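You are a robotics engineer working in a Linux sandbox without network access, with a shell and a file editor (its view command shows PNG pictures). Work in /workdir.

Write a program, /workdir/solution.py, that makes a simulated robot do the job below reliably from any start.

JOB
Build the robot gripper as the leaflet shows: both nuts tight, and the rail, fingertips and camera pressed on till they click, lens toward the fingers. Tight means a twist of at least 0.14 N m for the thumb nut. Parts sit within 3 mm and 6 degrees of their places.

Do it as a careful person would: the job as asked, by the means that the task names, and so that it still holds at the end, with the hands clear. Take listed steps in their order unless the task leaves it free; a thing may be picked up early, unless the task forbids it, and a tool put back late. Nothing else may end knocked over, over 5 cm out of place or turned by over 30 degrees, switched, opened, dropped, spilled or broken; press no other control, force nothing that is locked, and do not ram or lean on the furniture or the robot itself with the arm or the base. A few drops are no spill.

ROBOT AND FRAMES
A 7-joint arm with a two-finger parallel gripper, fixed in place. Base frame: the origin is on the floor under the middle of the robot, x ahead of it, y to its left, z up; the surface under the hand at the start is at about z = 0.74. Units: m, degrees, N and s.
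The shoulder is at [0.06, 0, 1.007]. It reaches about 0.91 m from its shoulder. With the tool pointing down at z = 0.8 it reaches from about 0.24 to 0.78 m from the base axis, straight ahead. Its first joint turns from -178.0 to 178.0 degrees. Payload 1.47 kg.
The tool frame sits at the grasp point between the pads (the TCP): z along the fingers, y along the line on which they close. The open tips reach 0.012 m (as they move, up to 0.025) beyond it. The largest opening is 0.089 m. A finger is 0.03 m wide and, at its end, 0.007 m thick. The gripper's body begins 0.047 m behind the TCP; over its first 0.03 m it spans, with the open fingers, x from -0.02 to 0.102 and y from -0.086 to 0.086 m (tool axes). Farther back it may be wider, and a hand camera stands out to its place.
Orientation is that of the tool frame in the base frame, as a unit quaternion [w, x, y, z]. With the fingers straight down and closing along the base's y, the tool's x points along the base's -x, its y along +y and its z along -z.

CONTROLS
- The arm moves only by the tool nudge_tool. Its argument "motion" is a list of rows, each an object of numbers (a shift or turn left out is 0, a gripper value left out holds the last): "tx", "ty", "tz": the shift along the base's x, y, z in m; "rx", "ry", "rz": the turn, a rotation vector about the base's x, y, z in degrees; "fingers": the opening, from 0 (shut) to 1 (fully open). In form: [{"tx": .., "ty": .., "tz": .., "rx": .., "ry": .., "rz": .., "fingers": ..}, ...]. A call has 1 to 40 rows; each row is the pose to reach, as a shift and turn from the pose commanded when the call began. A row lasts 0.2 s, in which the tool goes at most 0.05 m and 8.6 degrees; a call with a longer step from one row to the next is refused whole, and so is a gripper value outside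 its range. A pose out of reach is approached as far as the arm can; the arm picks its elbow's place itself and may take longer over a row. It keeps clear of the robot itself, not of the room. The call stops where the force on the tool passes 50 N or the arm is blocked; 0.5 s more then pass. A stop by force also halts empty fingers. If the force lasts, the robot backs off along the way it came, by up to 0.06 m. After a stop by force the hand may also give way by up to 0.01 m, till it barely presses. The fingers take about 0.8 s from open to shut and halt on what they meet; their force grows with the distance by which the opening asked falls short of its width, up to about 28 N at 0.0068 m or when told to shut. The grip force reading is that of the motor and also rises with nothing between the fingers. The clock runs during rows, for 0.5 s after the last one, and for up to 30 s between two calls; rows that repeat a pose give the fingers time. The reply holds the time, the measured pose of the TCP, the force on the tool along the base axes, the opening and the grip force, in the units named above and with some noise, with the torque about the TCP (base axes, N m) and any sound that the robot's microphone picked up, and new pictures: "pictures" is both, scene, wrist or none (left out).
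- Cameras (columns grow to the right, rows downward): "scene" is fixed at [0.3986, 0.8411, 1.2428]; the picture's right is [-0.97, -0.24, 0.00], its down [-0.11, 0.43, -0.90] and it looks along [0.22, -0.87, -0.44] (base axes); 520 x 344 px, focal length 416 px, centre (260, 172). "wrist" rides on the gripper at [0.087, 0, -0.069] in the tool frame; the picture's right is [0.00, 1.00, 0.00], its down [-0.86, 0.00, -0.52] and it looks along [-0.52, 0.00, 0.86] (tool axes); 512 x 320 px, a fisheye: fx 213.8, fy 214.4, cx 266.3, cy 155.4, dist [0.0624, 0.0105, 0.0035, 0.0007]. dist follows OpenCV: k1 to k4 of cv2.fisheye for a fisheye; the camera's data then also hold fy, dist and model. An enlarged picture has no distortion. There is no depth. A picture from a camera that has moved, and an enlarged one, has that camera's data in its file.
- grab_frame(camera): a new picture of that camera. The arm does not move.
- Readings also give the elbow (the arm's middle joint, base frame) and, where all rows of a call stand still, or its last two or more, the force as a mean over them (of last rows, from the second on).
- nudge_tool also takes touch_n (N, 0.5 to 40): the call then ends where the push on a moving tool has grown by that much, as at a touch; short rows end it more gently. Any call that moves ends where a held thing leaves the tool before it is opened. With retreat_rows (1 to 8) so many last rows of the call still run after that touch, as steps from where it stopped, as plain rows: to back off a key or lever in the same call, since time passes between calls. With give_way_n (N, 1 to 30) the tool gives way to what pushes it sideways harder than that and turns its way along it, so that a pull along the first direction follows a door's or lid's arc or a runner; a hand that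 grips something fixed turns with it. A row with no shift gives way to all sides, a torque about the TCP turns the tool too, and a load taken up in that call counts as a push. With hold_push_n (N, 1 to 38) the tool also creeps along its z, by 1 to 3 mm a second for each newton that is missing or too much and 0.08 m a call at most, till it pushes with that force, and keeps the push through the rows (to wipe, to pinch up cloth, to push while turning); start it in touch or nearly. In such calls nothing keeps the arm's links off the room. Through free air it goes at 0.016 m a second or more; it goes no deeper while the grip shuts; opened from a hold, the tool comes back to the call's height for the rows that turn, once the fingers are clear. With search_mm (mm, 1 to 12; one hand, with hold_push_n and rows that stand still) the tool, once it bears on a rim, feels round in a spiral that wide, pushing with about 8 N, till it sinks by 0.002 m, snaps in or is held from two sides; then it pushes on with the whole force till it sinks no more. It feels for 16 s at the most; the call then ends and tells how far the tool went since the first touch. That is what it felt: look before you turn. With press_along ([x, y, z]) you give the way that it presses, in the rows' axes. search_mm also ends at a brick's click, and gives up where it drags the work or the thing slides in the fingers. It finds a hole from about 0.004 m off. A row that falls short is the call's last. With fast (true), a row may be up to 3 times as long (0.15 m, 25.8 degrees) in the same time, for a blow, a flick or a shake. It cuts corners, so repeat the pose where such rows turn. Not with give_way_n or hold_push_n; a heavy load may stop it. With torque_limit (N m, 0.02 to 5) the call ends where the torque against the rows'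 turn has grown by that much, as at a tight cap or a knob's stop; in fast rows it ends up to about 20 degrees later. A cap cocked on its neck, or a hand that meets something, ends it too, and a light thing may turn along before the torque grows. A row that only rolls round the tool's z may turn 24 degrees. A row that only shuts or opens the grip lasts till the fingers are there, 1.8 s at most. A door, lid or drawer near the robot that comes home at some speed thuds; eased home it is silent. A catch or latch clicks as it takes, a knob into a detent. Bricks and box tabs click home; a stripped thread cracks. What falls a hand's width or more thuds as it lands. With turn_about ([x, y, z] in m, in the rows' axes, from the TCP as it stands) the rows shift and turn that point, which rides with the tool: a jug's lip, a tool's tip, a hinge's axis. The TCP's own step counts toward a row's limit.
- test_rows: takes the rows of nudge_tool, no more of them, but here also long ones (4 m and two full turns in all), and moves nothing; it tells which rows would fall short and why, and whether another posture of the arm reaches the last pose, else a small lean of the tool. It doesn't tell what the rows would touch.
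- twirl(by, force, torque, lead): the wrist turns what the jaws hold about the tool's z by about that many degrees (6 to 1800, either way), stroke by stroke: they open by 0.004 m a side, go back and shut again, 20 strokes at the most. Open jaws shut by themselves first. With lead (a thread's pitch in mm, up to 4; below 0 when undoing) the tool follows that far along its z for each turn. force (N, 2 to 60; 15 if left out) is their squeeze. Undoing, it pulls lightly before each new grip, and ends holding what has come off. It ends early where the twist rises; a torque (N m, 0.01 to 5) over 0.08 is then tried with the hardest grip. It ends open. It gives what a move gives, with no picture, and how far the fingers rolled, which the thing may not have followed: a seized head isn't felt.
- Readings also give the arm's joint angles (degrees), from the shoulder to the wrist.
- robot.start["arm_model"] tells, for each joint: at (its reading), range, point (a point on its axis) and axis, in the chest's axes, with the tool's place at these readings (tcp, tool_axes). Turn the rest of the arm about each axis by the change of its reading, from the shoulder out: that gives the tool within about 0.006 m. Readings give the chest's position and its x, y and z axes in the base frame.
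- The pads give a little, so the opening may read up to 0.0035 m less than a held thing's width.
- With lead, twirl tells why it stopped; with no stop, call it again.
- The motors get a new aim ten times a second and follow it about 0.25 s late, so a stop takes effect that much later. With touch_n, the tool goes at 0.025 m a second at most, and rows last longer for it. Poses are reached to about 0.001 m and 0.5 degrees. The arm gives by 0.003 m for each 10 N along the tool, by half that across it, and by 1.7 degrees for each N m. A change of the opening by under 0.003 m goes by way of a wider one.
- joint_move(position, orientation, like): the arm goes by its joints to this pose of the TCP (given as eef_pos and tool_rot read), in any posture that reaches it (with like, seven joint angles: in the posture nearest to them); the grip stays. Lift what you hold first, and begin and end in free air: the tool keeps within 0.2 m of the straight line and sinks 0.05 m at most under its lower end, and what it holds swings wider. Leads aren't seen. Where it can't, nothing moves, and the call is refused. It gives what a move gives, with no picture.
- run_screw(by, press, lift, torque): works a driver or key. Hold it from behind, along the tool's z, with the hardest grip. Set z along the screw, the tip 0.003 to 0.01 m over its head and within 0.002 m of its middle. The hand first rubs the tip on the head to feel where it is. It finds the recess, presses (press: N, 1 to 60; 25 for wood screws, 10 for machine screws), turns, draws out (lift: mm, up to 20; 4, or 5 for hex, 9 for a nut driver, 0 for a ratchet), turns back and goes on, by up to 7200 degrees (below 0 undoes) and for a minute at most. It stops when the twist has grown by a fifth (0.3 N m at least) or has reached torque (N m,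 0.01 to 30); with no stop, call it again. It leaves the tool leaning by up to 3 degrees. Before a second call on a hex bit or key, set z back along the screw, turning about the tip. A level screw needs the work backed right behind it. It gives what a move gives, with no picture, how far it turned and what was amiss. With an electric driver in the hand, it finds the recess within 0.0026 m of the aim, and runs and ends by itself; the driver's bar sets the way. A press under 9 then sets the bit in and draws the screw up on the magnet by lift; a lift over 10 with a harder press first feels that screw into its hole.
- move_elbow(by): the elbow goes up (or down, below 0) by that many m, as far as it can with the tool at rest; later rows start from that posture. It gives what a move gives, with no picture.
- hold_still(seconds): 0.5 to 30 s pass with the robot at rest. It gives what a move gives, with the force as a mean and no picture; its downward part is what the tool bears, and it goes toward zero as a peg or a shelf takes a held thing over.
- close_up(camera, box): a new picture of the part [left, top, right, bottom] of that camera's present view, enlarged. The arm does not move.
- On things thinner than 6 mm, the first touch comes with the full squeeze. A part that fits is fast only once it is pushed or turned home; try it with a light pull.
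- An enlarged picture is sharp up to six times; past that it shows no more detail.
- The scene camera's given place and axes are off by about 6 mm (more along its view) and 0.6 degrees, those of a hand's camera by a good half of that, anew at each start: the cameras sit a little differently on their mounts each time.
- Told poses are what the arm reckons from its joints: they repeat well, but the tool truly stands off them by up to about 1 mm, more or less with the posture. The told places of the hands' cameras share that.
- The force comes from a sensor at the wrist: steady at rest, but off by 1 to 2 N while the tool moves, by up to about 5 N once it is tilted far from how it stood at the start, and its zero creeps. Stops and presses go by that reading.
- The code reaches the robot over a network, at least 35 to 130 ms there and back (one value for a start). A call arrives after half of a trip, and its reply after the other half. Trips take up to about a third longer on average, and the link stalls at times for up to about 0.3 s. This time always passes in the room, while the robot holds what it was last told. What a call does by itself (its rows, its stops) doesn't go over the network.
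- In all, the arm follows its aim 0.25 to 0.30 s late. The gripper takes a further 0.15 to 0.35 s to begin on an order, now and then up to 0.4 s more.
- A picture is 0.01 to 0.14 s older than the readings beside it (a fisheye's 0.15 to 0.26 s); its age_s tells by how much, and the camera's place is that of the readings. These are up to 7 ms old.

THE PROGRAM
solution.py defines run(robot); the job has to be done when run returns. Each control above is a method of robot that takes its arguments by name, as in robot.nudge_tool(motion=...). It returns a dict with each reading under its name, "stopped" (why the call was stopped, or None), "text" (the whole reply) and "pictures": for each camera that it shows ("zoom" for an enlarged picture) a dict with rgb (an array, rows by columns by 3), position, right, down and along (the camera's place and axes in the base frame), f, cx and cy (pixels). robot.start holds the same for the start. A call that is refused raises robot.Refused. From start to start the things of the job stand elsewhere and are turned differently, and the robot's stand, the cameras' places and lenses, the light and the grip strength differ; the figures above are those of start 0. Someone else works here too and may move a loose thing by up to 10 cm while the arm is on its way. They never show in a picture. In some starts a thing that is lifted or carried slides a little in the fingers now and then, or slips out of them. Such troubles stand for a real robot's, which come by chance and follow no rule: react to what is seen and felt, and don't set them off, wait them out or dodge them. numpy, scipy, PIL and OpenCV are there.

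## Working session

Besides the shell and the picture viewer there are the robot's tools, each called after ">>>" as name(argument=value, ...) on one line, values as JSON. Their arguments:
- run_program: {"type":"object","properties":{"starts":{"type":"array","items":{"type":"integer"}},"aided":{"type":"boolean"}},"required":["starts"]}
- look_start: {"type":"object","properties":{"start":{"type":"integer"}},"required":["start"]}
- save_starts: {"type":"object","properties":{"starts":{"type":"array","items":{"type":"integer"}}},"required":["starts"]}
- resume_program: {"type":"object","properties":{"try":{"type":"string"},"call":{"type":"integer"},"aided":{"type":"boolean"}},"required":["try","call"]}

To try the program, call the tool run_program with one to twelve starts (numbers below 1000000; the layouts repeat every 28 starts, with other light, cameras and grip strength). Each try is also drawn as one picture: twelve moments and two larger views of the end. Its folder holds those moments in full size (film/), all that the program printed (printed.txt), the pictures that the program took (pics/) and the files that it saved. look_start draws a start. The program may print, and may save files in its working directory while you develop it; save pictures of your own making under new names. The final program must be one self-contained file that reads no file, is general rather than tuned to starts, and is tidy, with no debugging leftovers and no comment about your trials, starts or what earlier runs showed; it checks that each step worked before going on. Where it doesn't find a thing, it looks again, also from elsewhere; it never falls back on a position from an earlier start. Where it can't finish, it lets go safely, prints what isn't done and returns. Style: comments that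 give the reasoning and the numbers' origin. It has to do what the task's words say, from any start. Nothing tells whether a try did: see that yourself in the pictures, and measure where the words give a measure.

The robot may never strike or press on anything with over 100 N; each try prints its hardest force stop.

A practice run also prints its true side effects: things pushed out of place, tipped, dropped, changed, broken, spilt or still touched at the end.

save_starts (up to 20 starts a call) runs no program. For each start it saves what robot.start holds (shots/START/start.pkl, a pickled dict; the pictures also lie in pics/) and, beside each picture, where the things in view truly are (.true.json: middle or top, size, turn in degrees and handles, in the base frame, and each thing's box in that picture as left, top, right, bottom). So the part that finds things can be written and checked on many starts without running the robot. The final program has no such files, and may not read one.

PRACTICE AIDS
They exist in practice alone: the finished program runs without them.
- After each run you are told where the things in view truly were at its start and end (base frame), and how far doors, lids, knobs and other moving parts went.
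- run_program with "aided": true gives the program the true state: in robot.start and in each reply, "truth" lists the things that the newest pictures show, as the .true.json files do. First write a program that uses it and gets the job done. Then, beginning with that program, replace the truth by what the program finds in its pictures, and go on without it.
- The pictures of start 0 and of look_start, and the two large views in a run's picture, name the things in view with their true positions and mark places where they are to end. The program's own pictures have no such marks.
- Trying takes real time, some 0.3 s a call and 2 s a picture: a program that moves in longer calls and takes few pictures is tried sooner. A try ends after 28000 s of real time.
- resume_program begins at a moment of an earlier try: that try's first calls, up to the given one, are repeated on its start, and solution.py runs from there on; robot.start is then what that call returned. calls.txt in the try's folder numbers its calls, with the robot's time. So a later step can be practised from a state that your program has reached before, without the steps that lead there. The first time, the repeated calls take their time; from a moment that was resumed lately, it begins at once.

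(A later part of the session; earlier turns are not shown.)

```bash
cd /workdir; cat src/a_geom.py src/b_parts.py src/c_view.py
```

```text
import collections
import functools
import itertools
import math
import re

import cv2
import numpy as np
from scipy.spatial import ConvexHull
from scipy.spatial.transform import Rotation

MM = 1e-3
UP = np.array([0.0, 0.0, 1.0])


# ---------------------------------------------------------------------------
# Rigid motions. A pose is a 4 x 4 matrix, in metres; angles are in degrees.
# ---------------------------------------------------------------------------

def pose(rot=None, at=(0, 0, 0)):
    T = np.eye(4)
    if rot is not None:
        T[:3, :3] = rot
    T[:3, 3] = at
    return T


def turn(axis, angle):
    c, s = math.cos(math.radians(angle)), math.sin(math.radians(angle))
    return np.array({'x': [[1, 0, 0], [0, c, -s], [0, s, c]],
                     'y': [[c, 0, s], [0, 1, 0], [-s, 0, c]],
                     'z': [[c, -s, 0], [s, c, 0], [0, 0, 1]]}[axis], float)


def inverse(T):
    return pose(T[:3, :3].T, -T[:3, :3].T @ T[:3, 3])


def apply(T, points):
    return np.asarray(points) @ T[:3, :3].T + T[:3, 3]


def shifted(T, by):
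    return pose(T[:3, :3], T[:3, 3] + by)


def raised(T, mm):
    return shifted(T, mm * MM * UP)


def rotvec(rot):
    return Rotation.from_matrix(rot).as_rotvec()


def twisted(T, step, about):
    """T shifted by step[:3] and turned by the rotation vector step[3:] about a point."""
    rot = Rotation.from_rotvec(step[3:]).as_matrix()
    return pose(rot @ T[:3, :3], rot @ (T[:3, 3] - about) + about + step[:3])


def angle_between(A, B):
    cosine = (np.trace(A[:3, :3].T @ B[:3, :3]) - 1) / 2
    return math.degrees(math.acos(min(1.0, max(-1.0, cosine))))


def heading(vector):
    return math.degrees(math.atan2(vector[1], vector[0]))


def unit(v):
    return v / (np.linalg.norm(v, axis=-1, keepdims=True) + 1e-12)


# ---------------------------------------------------------------------------
# Solids: unions of convex prisms, with prisms cut out of them. Sizes in mm.
# ---------------------------------------------------------------------------

def rect(width, depth, radius=0.0, at=(0, 0), steps=4):
    """Outline of a rectangle with round corners, counter-clockwise."""
    points = []
    for k, (sx, sy) in enumerate(((1, 1), (-1, 1), (-1, -1), (1, -1))):
        for a in np.radians(90 * k + np.linspace(0, 90, steps + 1 if radius else 1)):
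            p = (at[0] + sx * (width / 2 - radius) + radius * math.cos(a),
                 at[1] + sy * (depth / 2 - radius) + radius * math.sin(a))
            if not points or min(math.dist(p, points[-1]), math.dist(p, points[0])) > 1e-6:
                points.append(p)
    return points


def disc(diameter, at=(0, 0), steps=4):
    return rect(diameter, diameter, diameter / 2, at, steps)


class Prism:
    """A convex outline drawn out along an axis; without a colour it is a hollow."""
    AXES = {'z': (0, 1, 2), 'y': (0, 2, 1), 'x': (1, 2, 0)}

    def __init__(self, outline, low, high, colour=None, axis='z'):
        self.outline = np.array(outline, float) * MM
        self.low, self.high, self.colour = low * MM, high * MM, colour
        self.frame = np.eye(3)[list(self.AXES[axis])]
        self.sides = np.roll(self.outline, -1, 0) - self.outline
        self.normals = unit(self.sides[:, ::-1] * (1, -1))
        self.offsets = (self.normals * self.outline).sum(1)

    def contains(self, points):
        local = points @ self.frame.T
        inside = (local[:, 2] > self.low) & (local[:, 2] < self.high)
        inside[inside] = (local[inside, :2] @ self.normals.T < self.offsets).all(1)
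        return inside

    def corners(self):
        return np.vstack([np.c_[self.outline, np.full(len(self.outline), h)]
                          for h in (self.low, self.high)]) @ self.frame

    def edges(self):
        """Each edge as its two ends, the normals of its two faces, and whether it is rounded."""
        for i, (p, side, n) in enumerate(zip(self.outline, self.sides, self.normals)):
            before = self.normals[i - 1]
            yield np.array([(*p, self.low), (*p, self.high), (*before, 0), (*n, 0)]) @ self.frame, before @ n > 0.9
            for h, way in ((self.low, -1), (self.high, 1)):
                yield np.array([(*p, h), (*(p + side), h), (0, 0, way), (*n, 0)]) @ self.frame, False


class Solid:
    """A shape with what vision and planning need: edge points, surface points and a voxel grid."""

    def __init__(self, prisms, spacing=1.5, voxel=0.5):
        self.prisms, self.voxel = prisms, voxel * MM
        self.corners = np.vstack([p.corners() for p in prisms if p.colour])
        self.low, self.high = self.corners.min(0), self.corners.max(0)
        self.centre = (self.low + self.high) / 2
        self.radius = np.linalg.norm(self.high - self.low) / 2
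        self.sample_edges(spacing * MM)
        self.grid = None

    def material(self, points):
        """For each point the number of the prism that fills it, or -1."""
        which = np.full(len(points), -1)
        for k, prism in enumerate(self.prisms):
            which[prism.contains(points)] = k if prism.colour else -1
        return which

    def sample_edges(self, spacing):
        rows = []
        for prism in self.prisms:
            for (a, b, n1, n2), rounded in prism.edges():
                count = max(1, round(np.linalg.norm(b - a) / spacing))
                rows += [(*(a + (b - a) * (k + 0.5) / count), *unit(b - a), *n1, *n2, rounded)
                         for k in range(count)]
        rows = np.array(rows)
        # Two faces part the space round an edge into four wedges. It is a true
        # edge of the solid where one or three of them are filled.
        point, n1, n2 = rows[:, :3], rows[:, 6:9], rows[:, 9:12]
        outward, across = unit(n1 + n2), unit(n1 - n2)
        probes = (-outward, -across, across, outward)
        filled = np.stack([self.material(point + 0.05 * MM * way) >= 0 for way in probes], 1)
        keep = filled.sum(1) % 2 == 1
        self.points, self.tangents = point[keep], rows[keep, 3:6]
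        self.n1, self.n2, self.rounded, self.filled = n1[keep], n2[keep], rows[keep, 12] > 0, filled[keep]

    def facing(self, eye):
        """Which edge points face the eye (given in the solid's frame), and which of them are outline."""
        sight = eye - self.points
        wedge = 2 * ((sight * self.n1).sum(1) > 0) + ((sight * self.n2).sum(1) > 0)
        rows = np.arange(len(wedge))
        front = ~self.filled[rows, wedge]
        outline = front & ~self.filled[rows, 3 - wedge]
        return np.where(self.rounded, outline, front), outline

    def voxels(self):
        if self.grid is None:
            axes = [np.arange(a + self.voxel / 2, b, self.voxel) for a, b in zip(self.low, self.high)]
            grid = np.zeros([len(a) for a in axes], bool)
            for prism in self.prisms:
                order = prism.frame.argmax(1)
                u, v, w = (axes[k] for k in order)
                # Half a voxel is shaved off, so that a line of sight along a face stays free.
                shave = self.voxel * (0.5 if prism.colour else -0.5)
                plane = np.stack(np.meshgrid(u, v, indexing='ij'), -1)
                inside = (plane @ prism.normals.T < prism.offsets - shave).all(-1)
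                block = inside[..., None] & (w > prism.low + shave) & (w < prism.high - shave)
                grid[block.transpose(np.argsort(order))] = bool(prism.colour)
            self.grid = np.pad(grid, 1)
        return self.grid

    def occupies(self, points):
        grid = self.voxels()
        index = np.clip(((points - self.low) / self.voxel + 1).astype(int), 0, np.array(grid.shape) - 1)
        return grid[index[..., 0], index[..., 1], index[..., 2]]

    def hides(self, points, eye):
        """Which of the points (in the solid's frame) it hides from the eye."""
        way = unit(eye - points) + 1e-9
        a, b = (self.low - points) / way, (self.high - points) / way
        near = np.maximum(np.minimum(a, b).max(1), self.voxel)
        far = np.minimum(np.maximum(a, b).min(1), np.linalg.norm(eye - points, axis=1))
        hidden = far > near
        if hidden.any():
            along = near[hidden, None] + (far - near)[hidden, None] * np.linspace(0, 1, 28) ** 1.5
            hidden[hidden] = self.occupies(points[hidden, None] + along[..., None] * way[hidden, None]).any(1)
        return hidden


# ---------------------------------------------------------------------------
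# The kit. Sizes are in mm, measured in enlarged pictures. Each part's frame has
# its origin in the middle of its underside and stands as in the leaflet, with
# x along the rail and y toward the camera post.
# ---------------------------------------------------------------------------

def at(x=0.0, y=0.0, z=0.0, yaw=0.0):
    return pose(turn('z', yaw), np.array([x, y, z]) * MM)


class Grip:
    """Two opposite faces to hold: the axis across them, and the box (mm) that they bound."""

    def __init__(self, axis, x, y, z, cost=0.0):
        box = np.array([(-v, v) if np.isscalar(v) else v for v in (x, y, z)]) * MM
        # In the grip's frame, as in the tool's, the fingers close along y.
        rot = {'x': turn('z', 90), 'y': np.eye(3), 'z': turn('x', 90)}[axis]
        self.frame, self.cost = pose(rot, box.mean(1)), cost
        self.size = np.abs(rot.T @ np.ptp(box, axis=1))


class Kind(Solid):
    """A kind of part. Its twins are the turns that leave it the same; lies is how it is laid out."""

    def __init__(self, name, prisms, grips=(), twins=(), lies=np.eye(3), **options):
        super().__init__(prisms, **options)
        self.name, self.colour, self.grips = name, prisms[0].colour, grips
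        self.twins, self.usual = [np.eye(4), *twins], self.resting(lies)

    def resting(self, rot):
        """The pose in which the part, so turned, stands on the plane z = 0 over the origin."""
        return pose(rot, (*-(rot @ self.centre)[:2], -(self.corners @ rot[2]).min()))

    def weight_at(self):
        return self.low + (np.argwhere(self.voxels()).mean(0) - 0.5) * self.voxel

    def steadiness(self, rot):
        """By how many degrees the part, standing so turned, may tilt before it falls over."""
        arms = (self.corners - self.weight_at) @ rot.T
        feet = arms[arms[:, 2] < arms[:, 2].min() + 0.15 * MM]
        margin = -ConvexHull(feet[:, :2], qhull_options='QJ').equations[:, 2].max()
        return math.degrees(math.atan2(margin, -arms[:, 2].min()))

    def rests(self):
        """The ways in which the part can stand or lie on a table, the usual one first."""
        found = [self.usual]
        for down in ConvexHull(self.corners).equations[:, :3]:
            rot = Rotation.align_vectors([-UP], [down])[0].as_matrix()
            known = any((rest @ twin)[2, :3] @ down < -0.998 for rest in found for twin in self.twins)
            if not known and self.steadiness(rot) > 3:
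                found.append(self.resting(rot))
        return found


HALF_TURN = [at(yaw=180)]
SIDES = (1, -1)

FOOT = Kind('foot', [
    Prism(rect(169.8, 110, 9.8), 2, 15.9, 'slate'),
    Prism(rect(140, 80), 0, 2, 'slate'),
    *(Prism(disc(6, (62 * s, 0)), 15.9, 31, 'pin') for s in SIDES)], twins=HALF_TURN, spacing=2.5)
HOUSING = Kind('housing', [
    Prism(rect(149.65, 25.8, 12.9, steps=6), 0, 5.75, 'blue'),
    Prism(rect(49.75, 46.7, 2.8), 0, 35.75, 'blue'),
    Prism(rect(25.9, 43.9, 1, (0, 31.95)), 0, 23.7, 'blue'),
    Prism(rect(28.8, 34.7), 6, 35.75),
    Prism(rect(16.6, 12.4, 0, (0, 44)), 6, 23.7),
    *(Prism(disc(6.9, (62 * s, 0)), 0, 5.75) for s in SIDES)],
    [Grip('x', 24.9, 20, (8, 35.7)), Grip('y', 22, 23.4, (25, 35.7), 0.3), Grip('x', 13, (25, 53), (0, 23.7), 1),
     Grip('y', (28, 62), 12.9, (0, 5.7), 2), Grip('y', (-62, -28), 12.9, (0, 5.7), 2)], spacing=2)
NUT = Kind('nut', [
    Prism(disc(21.5, steps=6), 3.6, 13.5, 'brass'),
    Prism(disc(16.3, steps=6), 0, 3.6, 'brass'),
    Prism(disc(6.7), 0, 13.5)],
    [Grip('y', 2, 10.9, (3.6, 13.5)), Grip('z', 6, 6, (0, 13.7), 0.5)],
    [at(yaw=a) for a in range(15, 360, 15)])
SERVO = Kind('servo', [
    Prism(rect(28, 34), 0, 39.6, 'black'),
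    Prism(rect(6.1, 10), 39.6, 52, 'brass')],
    [Grip('x', 14, 17, (0, 39.6)), Grip('y', 14, 17, (0, 39.6))], HALF_TURN)
RAIL = Kind('rail', [
    Prism(rect(183.75, 47.2, 2.9), 0, 9.55, 'steel'),
    *(Prism(rect(61.8, 47.2, 3.1, (60.98 * s, 0)), 9.55, 15.5, 'steel') for s in SIDES),
    Prism(rect(171.1, 31), 9.55, 15.5),
    Prism(rect(28.75, 34.7), 0, 9.55)],
    [Grip('y', 28, 23.6, (0, 9.5)), Grip('y', (33, 88), 23.6, (0, 15.5), 2), Grip('y', (-88, -33), 23.6, (0, 15.5), 2)],
    HALF_TURN, spacing=2.5)
CRANK = Kind('crank', [
    Prism(rect(17.8, 53.9, 8.9, steps=5), 0, 9.5, 'red'),
    Prism(rect(6.5, 10.45), 0, 9.5),
    *(Prism(disc(5, (0, 18 * s)), 9.5, 19.9, 'pin') for s in SIDES)],
    [Grip('x', 8.9, 18, (0, 9.5)), Grip('y', 2, 27, (0, 9.5), 1)], HALF_TURN)
SLIDER = Kind('slider', [
    Prism(rect(48, 30.1, 2), 0, 9.75, 'white'),
    Prism(rect(28, 30.1, 2, (10, 0)), 9.75, 27.75, 'white'),
    Prism(rect(14.6, 20.5, 0, (10, 0)), 10, 27.75),
    Prism(disc(5, (-16, 8)), 9.75, 20.1, 'pin')],
    [Grip('y', (-2, 22), 15, (0, 27.7)), Grip('x', (-4, 24), 13, (11, 27.7), 0.5), Grip('x', 24, 13, (0, 9.7), 0.5),
     Grip('z', (-2, 22), 14, (0, 27.8), 0.5)])
LINK = Kind('link', [
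    Prism(rect(59, 12.9, 6.45, steps=5), 0, 7.6, 'yellow'),
    *(Prism(disc(6.15, (23 * s, 0)), 0, 7.6) for s in SIDES)],
    [Grip('y', 23, 6.45, (0, 7.6)), Grip('x', 29.5, 2, (0, 7.6), 1)],
    HALF_TURN + [pose(turn(axis, 180), (0, 0, 7.6 * MM)) for axis in 'xy'])
FINGER = Kind('finger', [
    Prism([(-10.5, 17.9), (10.8, 17.9), (10.6, 38.7), (-4.5, 65.1), (-21.9, 65.1), (-21.4, 56.6)],
          -9.9, 9.9, 'orange', 'y'),
    Prism(rect(14, 19.8), 0, 17.9, 'orange'),
    Prism(rect(8.1, 14, 0, (-13, 0)), 65.1, 83, 'orange')],
    [Grip('x', (-17, -9), 7, (66, 83)), Grip('x', 7, 9.9, (0, 17), 0.3), Grip('y', (-13, 3), 9.9, (30, 62))],
    lies=turn('x', 90))
FINGERTIP = Kind('fingertip', [
    Prism(rect(17.8, 23.9, 2.1), 0, 31.5, 'black'),
    Prism(rect(8.7, 14.6), 0, 18)],
    [Grip('x', 8.9, 10, (0, 31.5)), Grip('y', 7, 12, (0, 31.5)), Grip('z', 8, 11, (0, 31.5), 0.5)], HALF_TURN)
POST = Kind('post', [
    Prism(rect(16, 12), 0, 49.5, 'green'),
    Prism([(-6, 49.5), (6, 49.5), (20, 81.5), (8, 81.5)], -8, 8, 'green', 'x'),
    Prism(rect(10, 8.1, 0, (0, 14)), 81.5, 92.6, 'green')],
    [Grip('x', 8, (6, 15), (66, 81)), Grip('x', 8, 6, (22, 49), 0.3), Grip('x', 5, (10, 18), (82.5, 93), 0.6),
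     Grip('y', 5, (10, 18), (82.5, 93), 0.8), Grip('y', 8, 6, (10, 46), 0.8)])
CAMERA = Kind('camera', [
    Prism(rect(41.6, 24, 4), 0, 30.1, 'grey'),
    Prism(disc(17.7, (0, 17.6)), -17.8, -12, 'black', 'y'),
    Prism(rect(10.6, 8.7), 0, 12)],
    [Grip('x', 20.8, 8, (0, 30)), Grip('y', 7, (-17.8, 12), (11, 24), 1.5), Grip('z', 18, 10, (0, 30.1), 0.5)])

# What stands on the table besides: the post's rack, and the leaflet, which leans back from its lower edge.
RACK = Kind('rack', [
    Prism(rect(200, 60, 5), 0, 16, 'wood'),
    *(Prism(rect(15, 21, 0, (x, 0)), 4, 16) for x in (-50, 20))], spacing=2.5)
LEAFLET = Kind('leaflet', [Prism([(0, 0), (3, 0), (135, 264), (132, 264)], -210, 210, 'paper', 'x')],
               spacing=6, voxel=2)
POST_IN_RACK = at(75, 0, 4)


# ---------------------------------------------------------------------------
# Pictures, and fitting a solid's edges to them
# ---------------------------------------------------------------------------

# The hand camera in the tool frame as the data sheet gives it: right, down, along, place.
NOMINAL_MOUNT = pose(np.array([[0, 1, 0], [-0.8559, 0, -0.5172], [-0.5172, 0, 0.8559]]).T, (0.0868, 0, -0.0688))


class View:
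    """An enlarged (distortion-free) picture of the hand camera, taken with the TCP at a given place."""

    def __init__(self, picture, tcp, mount):
        # A picture's axes are given to more places than the tool's own reading.
        axes = Rotation.from_matrix(np.c_[picture['right'], picture['down'], picture['along']]).as_matrix()
        self.tool = pose(axes @ NOMINAL_MOUNT[:3, :3].T, tcp)
        self.f, self.middle = picture['f'], np.array([picture['cx'], picture['cy']]) - 0.5
        self.size = np.array(picture['rgb'].shape[1::-1])
        # On a logarithmic scale an edge is as strong in shadow as in full light.
        self.log = np.log(picture['rgb'].astype(np.float32) + 12)
        self.blurred = {}
        self.place(mount)

    def place(self, mount):
        self.camera = self.tool @ mount
        self.eye = self.camera[:3, 3]

    def project(self, points):
        local = (points - self.eye) @ self.camera[:3, :3]
        depth = np.maximum(local[..., 2:], 0.01)
        return local[..., :2] / depth * self.f + self.middle

    def sight(self, pixels):
        rays = (np.asarray(pixels, float) - self.middle) / self.f
        return np.concatenate([rays, np.ones_like(rays[..., :1])], -1) @ self.camera[:3, :3].T

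    def onto(self, pixels, height):
        way = self.sight(pixels)
        return self.eye + way * (height - self.eye[2]) / np.minimum(way[..., 2:], -0.05)

    def within(self, pixels, margin=3):
        return ((pixels > margin) & (pixels < self.size - 1 - margin)).all(-1)

    def smooth(self, sigma):
        if sigma not in self.blurred:
            self.blurred[sigma] = cv2.GaussianBlur(self.log, (0, 0), sigma)
        return self.blurred[sigma]


def lookup(image, pixels):
    flat = pixels.reshape(-1, pixels.shape[-2], 2).astype(np.float32)
    values = cv2.remap(image, flat, None, cv2.INTER_LINEAR, borderMode=cv2.BORDER_REPLICATE)
    return values.reshape(pixels.shape[:-1] + image.shape[2:])


def contrast(step):
    """The size of a step in log colour. A change of hue counts more: shadows and gloss have little."""
    grey = step.mean(-1, keepdims=True)
    return np.sqrt(grey[..., 0] ** 2 + 2.0 * ((step - grey) ** 2).sum(-1))


def seen_edges(view, group, motion, others):
    """The edge points of a moved group that the view should show, with their directions and worth.

    The points are given as they stood before the motion. An outline is worth more than an edge
    between two faces of one colour, which the light may hide.
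    """
    placed = [(solid, motion @ T) for solid, T in group]
    rows = []
    for (solid, T), (_, before) in zip(placed, group):
        front, outline = solid.facing(apply(inverse(T), view.eye))
        front &= view.within(view.project(apply(T, solid.points)))
        rows.append(np.c_[apply(before, solid.points[front]), solid.tangents[front] @ before[:3, :3].T,
                          np.where(outline[front], 1.0, 0.4)])
    rows = np.vstack(rows)
    for solid, T in [*placed, *others]:
        back = inverse(T)
        rows = rows[~solid.hides(apply(back @ motion, rows[:, :3]), apply(back, view.eye))]
    return rows[:, :3], rows[:, 3:6], rows[:, 6]


def match_edges(view, points, tangents, reach):
    """Look across each projected edge point, up to reach (m) either way, for the picture's edge.

    Returns how far off it lies (m), along which direction in space, and a weight for its clearness.
    """
    pixels = view.project(points)
    along = view.project(points + MM * tangents) - pixels
    scale = view.f / np.linalg.norm(points - view.eye, axis=1)
    side_on = np.linalg.norm(along, axis=1) / (scale * MM)
    along = unit(along)
    normal = along[:, ::-1] * (1, -1)
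    span = max(2.5, reach * np.median(scale))
    stride = max(0.5, span / 16)
    offsets = np.arange(-math.ceil(span / stride) - 2, math.ceil(span / stride) + 3) * stride
    image = view.smooth(1.0 if stride < 1.5 else 2.0)
    line = pixels[:, None] + offsets[:, None] * normal[:, None]
    profile = sum(lookup(image, line + k * along[:, None]) for k in (-2, 0, 2)) / 3
    slope = contrast(profile[:, 2:] - profile[:, :-2]) / (2 * min(stride, 1.5))
    left, mid, right = slope[:, :-2], slope[:, 1:-1], slope[:, 2:]
    offsets = offsets[2:-2]
    peak = (mid >= left) & (mid > right)
    merit = peak * mid / (mid + 0.03) * np.exp(-(offsets / span) ** 2)
    rows, best = np.arange(len(points)), merit.argmax(1)
    a, b, c = left[rows, best], mid[rows, best], right[rows, best]
    offset = offsets[best] + stride * np.clip((a - c) / np.minimum(2 * (a - 2 * b + c), -1e-9), -0.5, 0.5)
    # Picture grain alone makes slopes of about 0.006 a pixel.
    weight = peak[rows, best] * np.clip((b - 0.006) / 0.02, 0, 1) * np.clip(side_on * 3 - 0.5, 0, 1)
    across = np.c_[normal, -(normal * (pixels - view.middle)).sum(1) / view.f] @ view.camera[:3, :3].T
    depth = (points - view.eye) @ view.camera[:3, 2]
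    return offset * depth / view.f / np.linalg.norm(across, axis=1), unit(across), weight


Fit = collections.namedtuple('Fit', 'motion share count')
UNITS = np.repeat([MM, math.radians(1)], 3)
FINE = (2, 1.2, 0.8, 0.5, 0.5)


def fit(views, group, frame, doubt, reaches, others=()):
    """Move a rigid group of (solid, pose) pairs till its edges lie on those of the pictures.

    doubt says how far the group may be off, along (mm) and about (degrees) the axes of frame.
    reaches (mm) say how far each round looks for the edges. Returns the motion, and the share and
    the number of the edge points that the pictures bear out.
    """
    about, axes = frame[:3, 3], np.kron(np.eye(2), frame[:3, :3])
    prior = axes @ np.diag((np.array(doubt) * UNITS) ** -2.0) @ axes.T
    motion, total, since = np.eye(4), np.zeros(6), math.inf
    size = max(np.linalg.norm(apply(T, solid.centre) - about) + solid.radius for solid, T in group)
    for reach in np.array(reaches) * MM:
        if since > 2 * MM:
            seen, since = [seen_edges(view, group, motion, others) for view in views], 0
        normal, slope, borne, count = prior.copy(), -prior @ total, 0, 0
        for view, (points, tangents, worth) in zip(views, seen):
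            if len(points) < 4:
                continue
            points = apply(motion, points)
            off, across, weight = match_edges(view, points, tangents @ motion[:3, :3].T, reach)
            pixel = np.linalg.norm(points - view.eye, axis=1) / view.f
            borne += worth @ ((np.abs(off) < np.maximum(0.4 * MM, pixel)) * np.minimum(1, 2 * weight))
            count += worth.sum()
            # An edge is found to about 0.1 mm, but neighbours err alike, so a picture counts as 60 points.
            weight = weight / (1 + (off / np.maximum(0.4 * reach, pixel)) ** 2) ** 2
            weight *= min(1, 60 / len(points)) / np.maximum(0.1 * MM, 0.4 * pixel) ** 2
            rows = np.c_[across, np.cross(points - about, across)]
            normal += rows.T @ (rows * weight[:, None])
            slope += rows.T @ (weight * off)
        step = np.linalg.solve(normal, slope)
        motion, total, about = twisted(motion, step, about), total + step, about + step[:3]
        since += np.linalg.norm(step[:3]) + size * np.linalg.norm(step[3:])
    return Fit(motion, borne / max(count, 1), borne)


def wide_fit(views, group, frame, doubt, others=()):
    """A fit that may have far to go. Edges that run side by side can trap it, so a poor one starts anew from around."""
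    reaches = (max(3, 1.2 * max(doubt[:3])), 3, *FINE)
    best = fit(views, group, frame, doubt, reaches, others)
    for step in np.vstack([np.diag(doubt), -np.diag(doubt)]):
        if best.share < 0.88 and np.abs(step).max() >= 2:
            start = frame @ twisted(np.eye(4), 1.5 * step * UNITS, np.zeros(3)) @ inverse(frame)
            result = fit(views, [(solid, start @ T) for solid, T in group], start @ frame, doubt, reaches, others)
            if result.share > best.share + 0.04 and result.count > best.count:
                best = result._replace(motion=result.motion @ start)
    return best
```

```bash
cd /workdir; cat src/d_hand.py src/e_arm.py src/f_table.py
```

```text
# ---------------------------------------------------------------------------
# The hand: its shape in the tool frame (mm), and the camera's true place on it
# ---------------------------------------------------------------------------

FULL_GAP = 0.089


def tip_reach(gap):
    """How far the fingers end beyond the TCP. They swing on 55 mm links, from 25 mm shut to 12 mm open."""
    return (math.sqrt(55 ** 2 - (gap / MM / 2 - 9) ** 2) - 29.8) * MM


def hand_boxes(gap):
    """The fingers and the rest of the hand, as two lists of boxes (x, y and z ranges in mm)."""
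    g, tip = gap / MM / 2, tip_reach(gap) / MM
    knuckle = 58 + 0.62 * g
    fingers = [((-16, 16), (g, g + 7), (tip - 20, tip)), ((-15, 15), (g, g + 13), (tip - 48, tip - 18))]
    linkage = [((-18, 18), (g + 2, g + 33), (tip - 70, tip - 42)), ((-9, 9), (g + 20, knuckle), (-90, -32 - 0.4 * g))]
    fingers, linkage = ([(x, sorted(np.multiply(y, s)), z) for x, y, z in boxes for s in SIDES]
                        for boxes in (fingers, linkage))
    body = [((-25, 25), (-52, 52), (-80, -47)), ((-38, 38), (-52, 52), (-150, -80)), ((-59, -35), (-25, 25), (-127, -76)),
            ((69, 108), (-15, 15), (-99, -57)), ((35, 75), (-6, 6), (-125, -85)), ((-46, 46), (-62, 62), (-215, -150))]
    return fingers, linkage + body


class Boxes:
    """A shape made of boxes along the axes."""

    def __init__(self, boxes):
        self.low, self.high = np.moveaxis(np.array(boxes, float) * MM, -1, 0)

    def hides(self, points, eye):
        way = (eye - points)[:, None] + 1e-9
        a, b = (self.low - points[:, None]) / way, (self.high - points[:, None]) / way
        return (np.maximum(np.minimum(a, b).max(-1), 0) < np.minimum(np.maximum(a, b).min(-1), 1)).any(1)


def hand_shadow(gap):
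    """What of the hand stands before its own camera, made 1 mm fatter but for the pads' faces."""
    fingers, rest = hand_boxes(gap)
    return Boxes([np.add(box, ((-1, 1), (-0.3, 1) if box[1][0] >= 0 else (-1, 0.3), (0, 0.5)))
                  for box in fingers + rest[:2]] + [rest[4]])


class FingerOutline:
    """The straight stretches of the open fingers' outline, as the hand camera sees them."""
    # From and to, for one finger: x, y from the pad's face, and z from the tip.
    LINES = (((-14.45, 0, -37), (-14.45, 0, -7)), ((-10, 0, -0.87), (10, 0, -0.87)),
             ((15.06, 2.8, -0.85), (15.06, 6.2, -0.85)), ((16.28, 6.81, -15), (16.28, 6.81, -6)))

    def __init__(self, gap):
        ends = np.array(self.LINES) * MM + (0, gap / 2, tip_reach(gap))
        ends = np.vstack([ends * (1, s, 1) for s in SIDES])
        self.points = np.vstack([np.linspace(a, b, 10) for a, b in ends])
        self.tangents = np.repeat(unit(ends[:, 1] - ends[:, 0]), 10, 0)
        self.centre, self.radius = np.zeros(3), gap

    def facing(self, eye):
        return np.ones((2, len(self.points)), bool)

    def hides(self, points, eye):
        return np.zeros(len(points), bool)


def mount_from_fingers(views, gap):
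    """The camera's true place on the tool, and how well the pictures bear it out."""
    for view in views:
        # Black-on-black edges within a finger must not distract from its outline.
        view.log = np.maximum(view.log, np.percentile(view.log, 20) + 0.25)
        view.tool = np.eye(4)
        view.place(NOMINAL_MOUNT)
    fits = [fit(views, [(FingerOutline(gap), np.eye(4))], NOMINAL_MOUNT, (4, 4, 4, 0.6, 0.6, 0.6),
                (reach, reach, 4, 3, 2, 1.5, 1, 0.6, 0.5, 0.5)) for reach in (5, 8, 12)]
    best = max(fits, key=lambda f: f.share)
    return inverse(best.motion) @ NOMINAL_MOUNT, best.share


# ---------------------------------------------------------------------------
# The arm: reach, paths, and the calls that move it
# ---------------------------------------------------------------------------

SHOULDER = np.array([0.06, 0.0, 1.007])
DOWN = np.diag([1.0, -1.0, -1.0])
# From the arm model: the wrist's bend lies 0.247 m behind the TCP and 0.076 m
# aside, the forearm is 0.351 m long, and with the upper arm it spans 0.649 m.
HAND_LENGTH, WRIST_OFFSET, FOREARM, ARM_SPAN = 0.247, 0.076, 0.351, 0.649


def wrist_of(tools):
    """Where the wrist's bend stands for these tool poses, with its offset turned to the shoulder."""
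    axis = tools[..., :3, 2]
    back = tools[..., :3, 3] - HAND_LENGTH * axis
    home = SHOULDER - back
    return back + WRIST_OFFSET * unit(home - (home * axis).sum(-1, keepdims=True) * axis)


def spare_reach(tools):
    """By how much the arm could stretch further; below zero the pose is out of reach."""
    return ARM_SPAN - np.linalg.norm(wrist_of(tools) - SHOULDER, axis=-1)


def polar(tools):
    """Tool poses as bearing, radius, height, lean outward, lean sideways and roll.

    The bearing is about the first joint's angle and the roll about the last one's, negated,
    so a straight line in these numbers keeps both joints within their range.
    """
    x, y, z = np.moveaxis(tools[..., :3, 3] - SHOULDER * (1, 1, 0), -1, 0)
    bearing = np.arctan2(y, x)
    local = Rotation.from_rotvec(-bearing[..., None] * UP).as_matrix() @ tools[..., :3, :3]
    axis = local[..., 2]
    lean = unit(axis[..., :2]) * np.arccos(np.clip(-axis[..., 2:], -1, 1))
    level = Rotation.from_rotvec(np.stack([-lean[..., 1], lean[..., 0], 0 * x], -1)).as_matrix() @ local
    roll = np.arctan2(level[..., 1, 0], level[..., 0, 0])
    return np.stack([np.degrees(bearing), np.hypot(x, y), z,
                     *np.moveaxis(np.degrees(lean), -1, 0), np.degrees(roll)], -1)


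def from_polar(numbers):
    bearing, radius, height, outward, sideways, roll = numbers
    lean = Rotation.from_rotvec([sideways, -outward, 0], degrees=True).as_matrix()
    spin = turn('z', bearing)
    return pose(spin @ lean @ turn('z', roll) @ DOWN, spin @ (radius, 0, height) + SHOULDER * (1, 1, 0))


def between(A, B, share):
    step = np.r_[B[:3, 3] - A[:3, 3], rotvec(B[:3, :3] @ A[:3, :3].T)]
    return twisted(A, step * share, A[:3, 3])


def paced(path, pace):
    """Poses along a path, one for each row, with a soft start and stop; pace 1 is 0.047 m or 8 degrees a row."""
    lengths = [max(np.linalg.norm(B[:3, 3] - A[:3, 3]) / 0.047, angle_between(A, B) / 8.0, 1e-6)
               for A, B in zip(path, path[1:])]
    marks = np.r_[0, np.cumsum(lengths)]
    for count in itertools.count(1):
        k = np.arange(count)
        steps = np.minimum(pace, np.minimum(0.35 * (k + 1), 0.1 + 0.35 * k[::-1]))
        if steps.sum() >= marks[-1]:
            break
    places = np.interp(np.cumsum(steps) / steps.sum() * marks[-1], marks, np.arange(len(path)))
    legs = np.minimum(places.astype(int), len(path) - 2)
    return [between(path[k], path[k + 1], at - k) for k, at in zip(legs, places)]


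def fisheye_pixels(picture, local):
    """Pixels of the hand camera's full picture for points in its own frame."""
    aside = np.linalg.norm(local[..., :2], axis=-1, keepdims=True) + 1e-9
    angle = np.arctan2(aside, local[..., 2:])
    bent = angle * (1 + sum(k * angle ** (2 * n + 2) for n, k in enumerate(picture['dist'])))
    return local[..., :2] / aside * bent * (picture['f'], picture['fy']) + (picture['cx'], picture['cy'])


class Trouble(Exception):
    """Something did not go as planned; the text says what."""


class Arm:
    """The robot's controls, in terms of tool poses."""

    def __init__(self, robot):
        self.robot, self.lens = robot, robot.start['pictures']['wrist']
        self.mount, self.sounds = NOMINAL_MOUNT, []
        self.note(robot.start)

    def note(self, reply, aim=None):
        w, x, y, z = reply['tool_rot']
        self.reply, self.gap = reply, reply['finger_gap']
        self.tool = pose(Rotation.from_quat([x, y, z, w]).as_matrix(), reply['eef_pos'])
        self.sounds += re.findall('snap|pop', str(reply.get('heard')))
        # Rows count from the commanded place, which the joints' steps miss by up to 0.7 mm. It isn't told,
        # so it is reckoned along, and taken from the reading after anything but a plain move.
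        self.aim = self.tool[:3, 3].copy()
        if aim is not None and not reply['stopped'] and math.dist(aim, self.aim) < 1.5 * MM:
            self.aim += 0.75 * (aim - self.aim)
        return reply

    def call(self, control, aim=None, **arguments):
        try:
            return self.note(getattr(self.robot, control)(**arguments), aim)
        except self.robot.Refused as refusal:
            raise Trouble(f'{control} was refused ({refusal})') from refusal

    def aimed(self):
        return pose(self.tool[:3, :3], self.aim)

    def numbers(self):
        """The present pose in polar numbers, with the roll unwrapped to suit the last joint."""
        numbers = polar(self.tool)
        numbers[5] -= 360 * round((numbers[5] + self.reply['joint angles'][6]) / 360)
        return numbers

    def nudge(self, poses, gap=None, **options):
        rows = []
        for T in poses:
            values = np.r_[T[:3, 3] - self.aim, np.degrees(rotvec(T[:3, :3] @ self.tool[:3, :3].T))]
            rows.append(dict(zip(('tx', 'ty', 'tz', 'rx', 'ry', 'rz'), map(float, values))))
            if gap is not None:
                rows[-1]['fingers'] = float(np.clip(gap / FULL_GAP, 0, 1))
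        return self.call('nudge_tool', poses[-1][:3, 3], motion=rows, **options)

    def follow(self, path, gap=None, pace=1.0, **options):
        """Go along a path from the present pose. True if nothing stopped the arm."""
        poses = paced([self.aimed(), *path], pace)
        return not any(self.nudge(poses[k:k + 40], gap, **options)['stopped'] for k in range(0, len(poses), 40))

    def creep(self, path, touch, step=3.0):
        """Go along a path in rows of step (mm) till the push grows by touch (N). True if it did.

        A stop takes 0.25 s and the arm gives 0.3 mm a newton, so the push overshoots by 4 N for each mm of step.
        """
        return not self.follow(path, pace=step / 47, touch_n=touch)

    def grip(self, gap):
        self.nudge([self.aimed()], gap)

    def feel(self, push, reach):
        """Bear down and feel round in a spiral of this reach (mm) for the way in, then push on (N)."""
        self.nudge([self.aimed()] * 3, hold_push_n=push, press_along=[0, 0, -1], search_mm=reach)

    def raise_elbow(self):
        """Clearances are reckoned with the elbow up, from where it drifts as the third joint shows."""
        if abs(self.reply['joint angles'][2]) > 25:
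            self.call('move_elbow', by=0.2)

    def look(self, points, least=86):
        """An enlarged picture that holds these points. 86 px is the box that is enlarged six times."""
        pixels = fisheye_pixels(self.lens, apply(inverse(self.tool @ self.mount), points))
        height, width = self.lens['rgb'].shape[:2]
        low, high = np.clip([pixels.min(0), pixels.max(0)], 0, (width, height))
        half = min(max(least, *(high - low)), height) / 2
        x, y = np.clip((low + high) / 2, half, (width - half, height - half))
        return self.zoom([x - half, y - half, x + half, y + half])

    def zoom(self, box):
        picture = self.robot.close_up(camera='wrist', box=[int(round(v)) for v in box])['pictures']['zoom']
        view = View(picture, self.tool[:3, 3], self.mount)
        self.tool = view.tool
        return view


# ---------------------------------------------------------------------------
# The table's outline
# ---------------------------------------------------------------------------

TABLE_Z = 0.74


def hue(log):
    """Two numbers for the colour of log RGB values, free of brightness: red and blue against green."""
    return log[..., ::2] - log[..., 1:2]


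def commonest(hues):
    """The densest spot among the hues, found by shifting a shrinking window."""
    middle = np.median(hues, 0)
    for width in (0.2, 0.1, 0.06, 0.04, 0.04):
        weight = np.exp(-((hues - middle) ** 2).sum(1) / (2 * width ** 2)) + 1e-12
        middle = weight @ hues / weight.sum()
    return middle


def table_outline(pictures):
    """The table's corners, from where both start pictures show its colour on the table's plane."""
    cell = 0.01
    x, y = np.meshgrid(np.arange(-0.1, 1.3, cell), np.arange(-1.2, 1.2, cell), indexing='ij')
    plane = np.stack([x, y, np.full_like(x, TABLE_Z)], -1)
    ahead = (x > 0.3) & (np.hypot(x, y) < 0.7)
    table = np.zeros(x.shape, np.uint8)
    for picture in pictures.values():
        local = (plane - picture['position']) @ np.c_[picture['right'], picture['down'], picture['along']]
        if 'dist' in picture:
            pixels = fisheye_pixels(picture, local)
        else:
            pixels = local[..., :2] / np.maximum(local[..., 2:], 0.01) * picture['f'] + (picture['cx'], picture['cy'])
        rgb = lookup(cv2.GaussianBlur(picture['rgb'].astype(np.float32), (0, 0), 1), pixels)
        shown = ((pixels > 0) & (pixels < picture['rgb'].shape[1::-1])).all(-1) & (rgb.mean(-1) > 35)
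        hues = hue(np.log(rgb + 12))
        # The table is green, so it is among the greener half of what lies ahead.
        near = hues[shown & ahead]
        own = commonest(near[near.sum(1) <= np.median(near.sum(1))])
        table |= cv2.morphologyEx((shown & (np.linalg.norm(hues - own, axis=-1) < 0.07)).astype(np.uint8),
                                  cv2.MORPH_OPEN, np.ones((5, 5)))
    count, labels = cv2.connectedComponents(table)
    largest = 1 + np.bincount(labels.ravel(), minlength=count)[1:].argmax()
    return cv2.boxPoints(cv2.minAreaRect(plane[labels == largest][:, :2].astype(np.float32))).astype(float)


class Table:
    """The work surface. Walls may stand at any of its edges but the robot's."""

    def __init__(self, pictures):
        corners = table_outline(pictures)
        mids = (corners + np.roll(corners, -1, 0)) / 2
        self.normals = unit(mids - corners.mean(0))
        self.offsets = (self.normals * mids).sum(1)
        self.walled = self.normals @ SHOULDER[:2] < self.offsets

    def inside(self, points, walls_only=False):
        """How far within the table's edges the points lie."""
        depth = self.offsets - np.asarray(points)[..., :2] @ self.normals.T
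        return (depth[..., self.walled] if walls_only else depth).min(-1)

    def widen(self, points):
        """Take in points where closer pictures showed the table: glare may have hidden some of it."""
        self.offsets = np.maximum(self.offsets, np.percentile(points @ self.normals.T, 99.8, axis=0))
```

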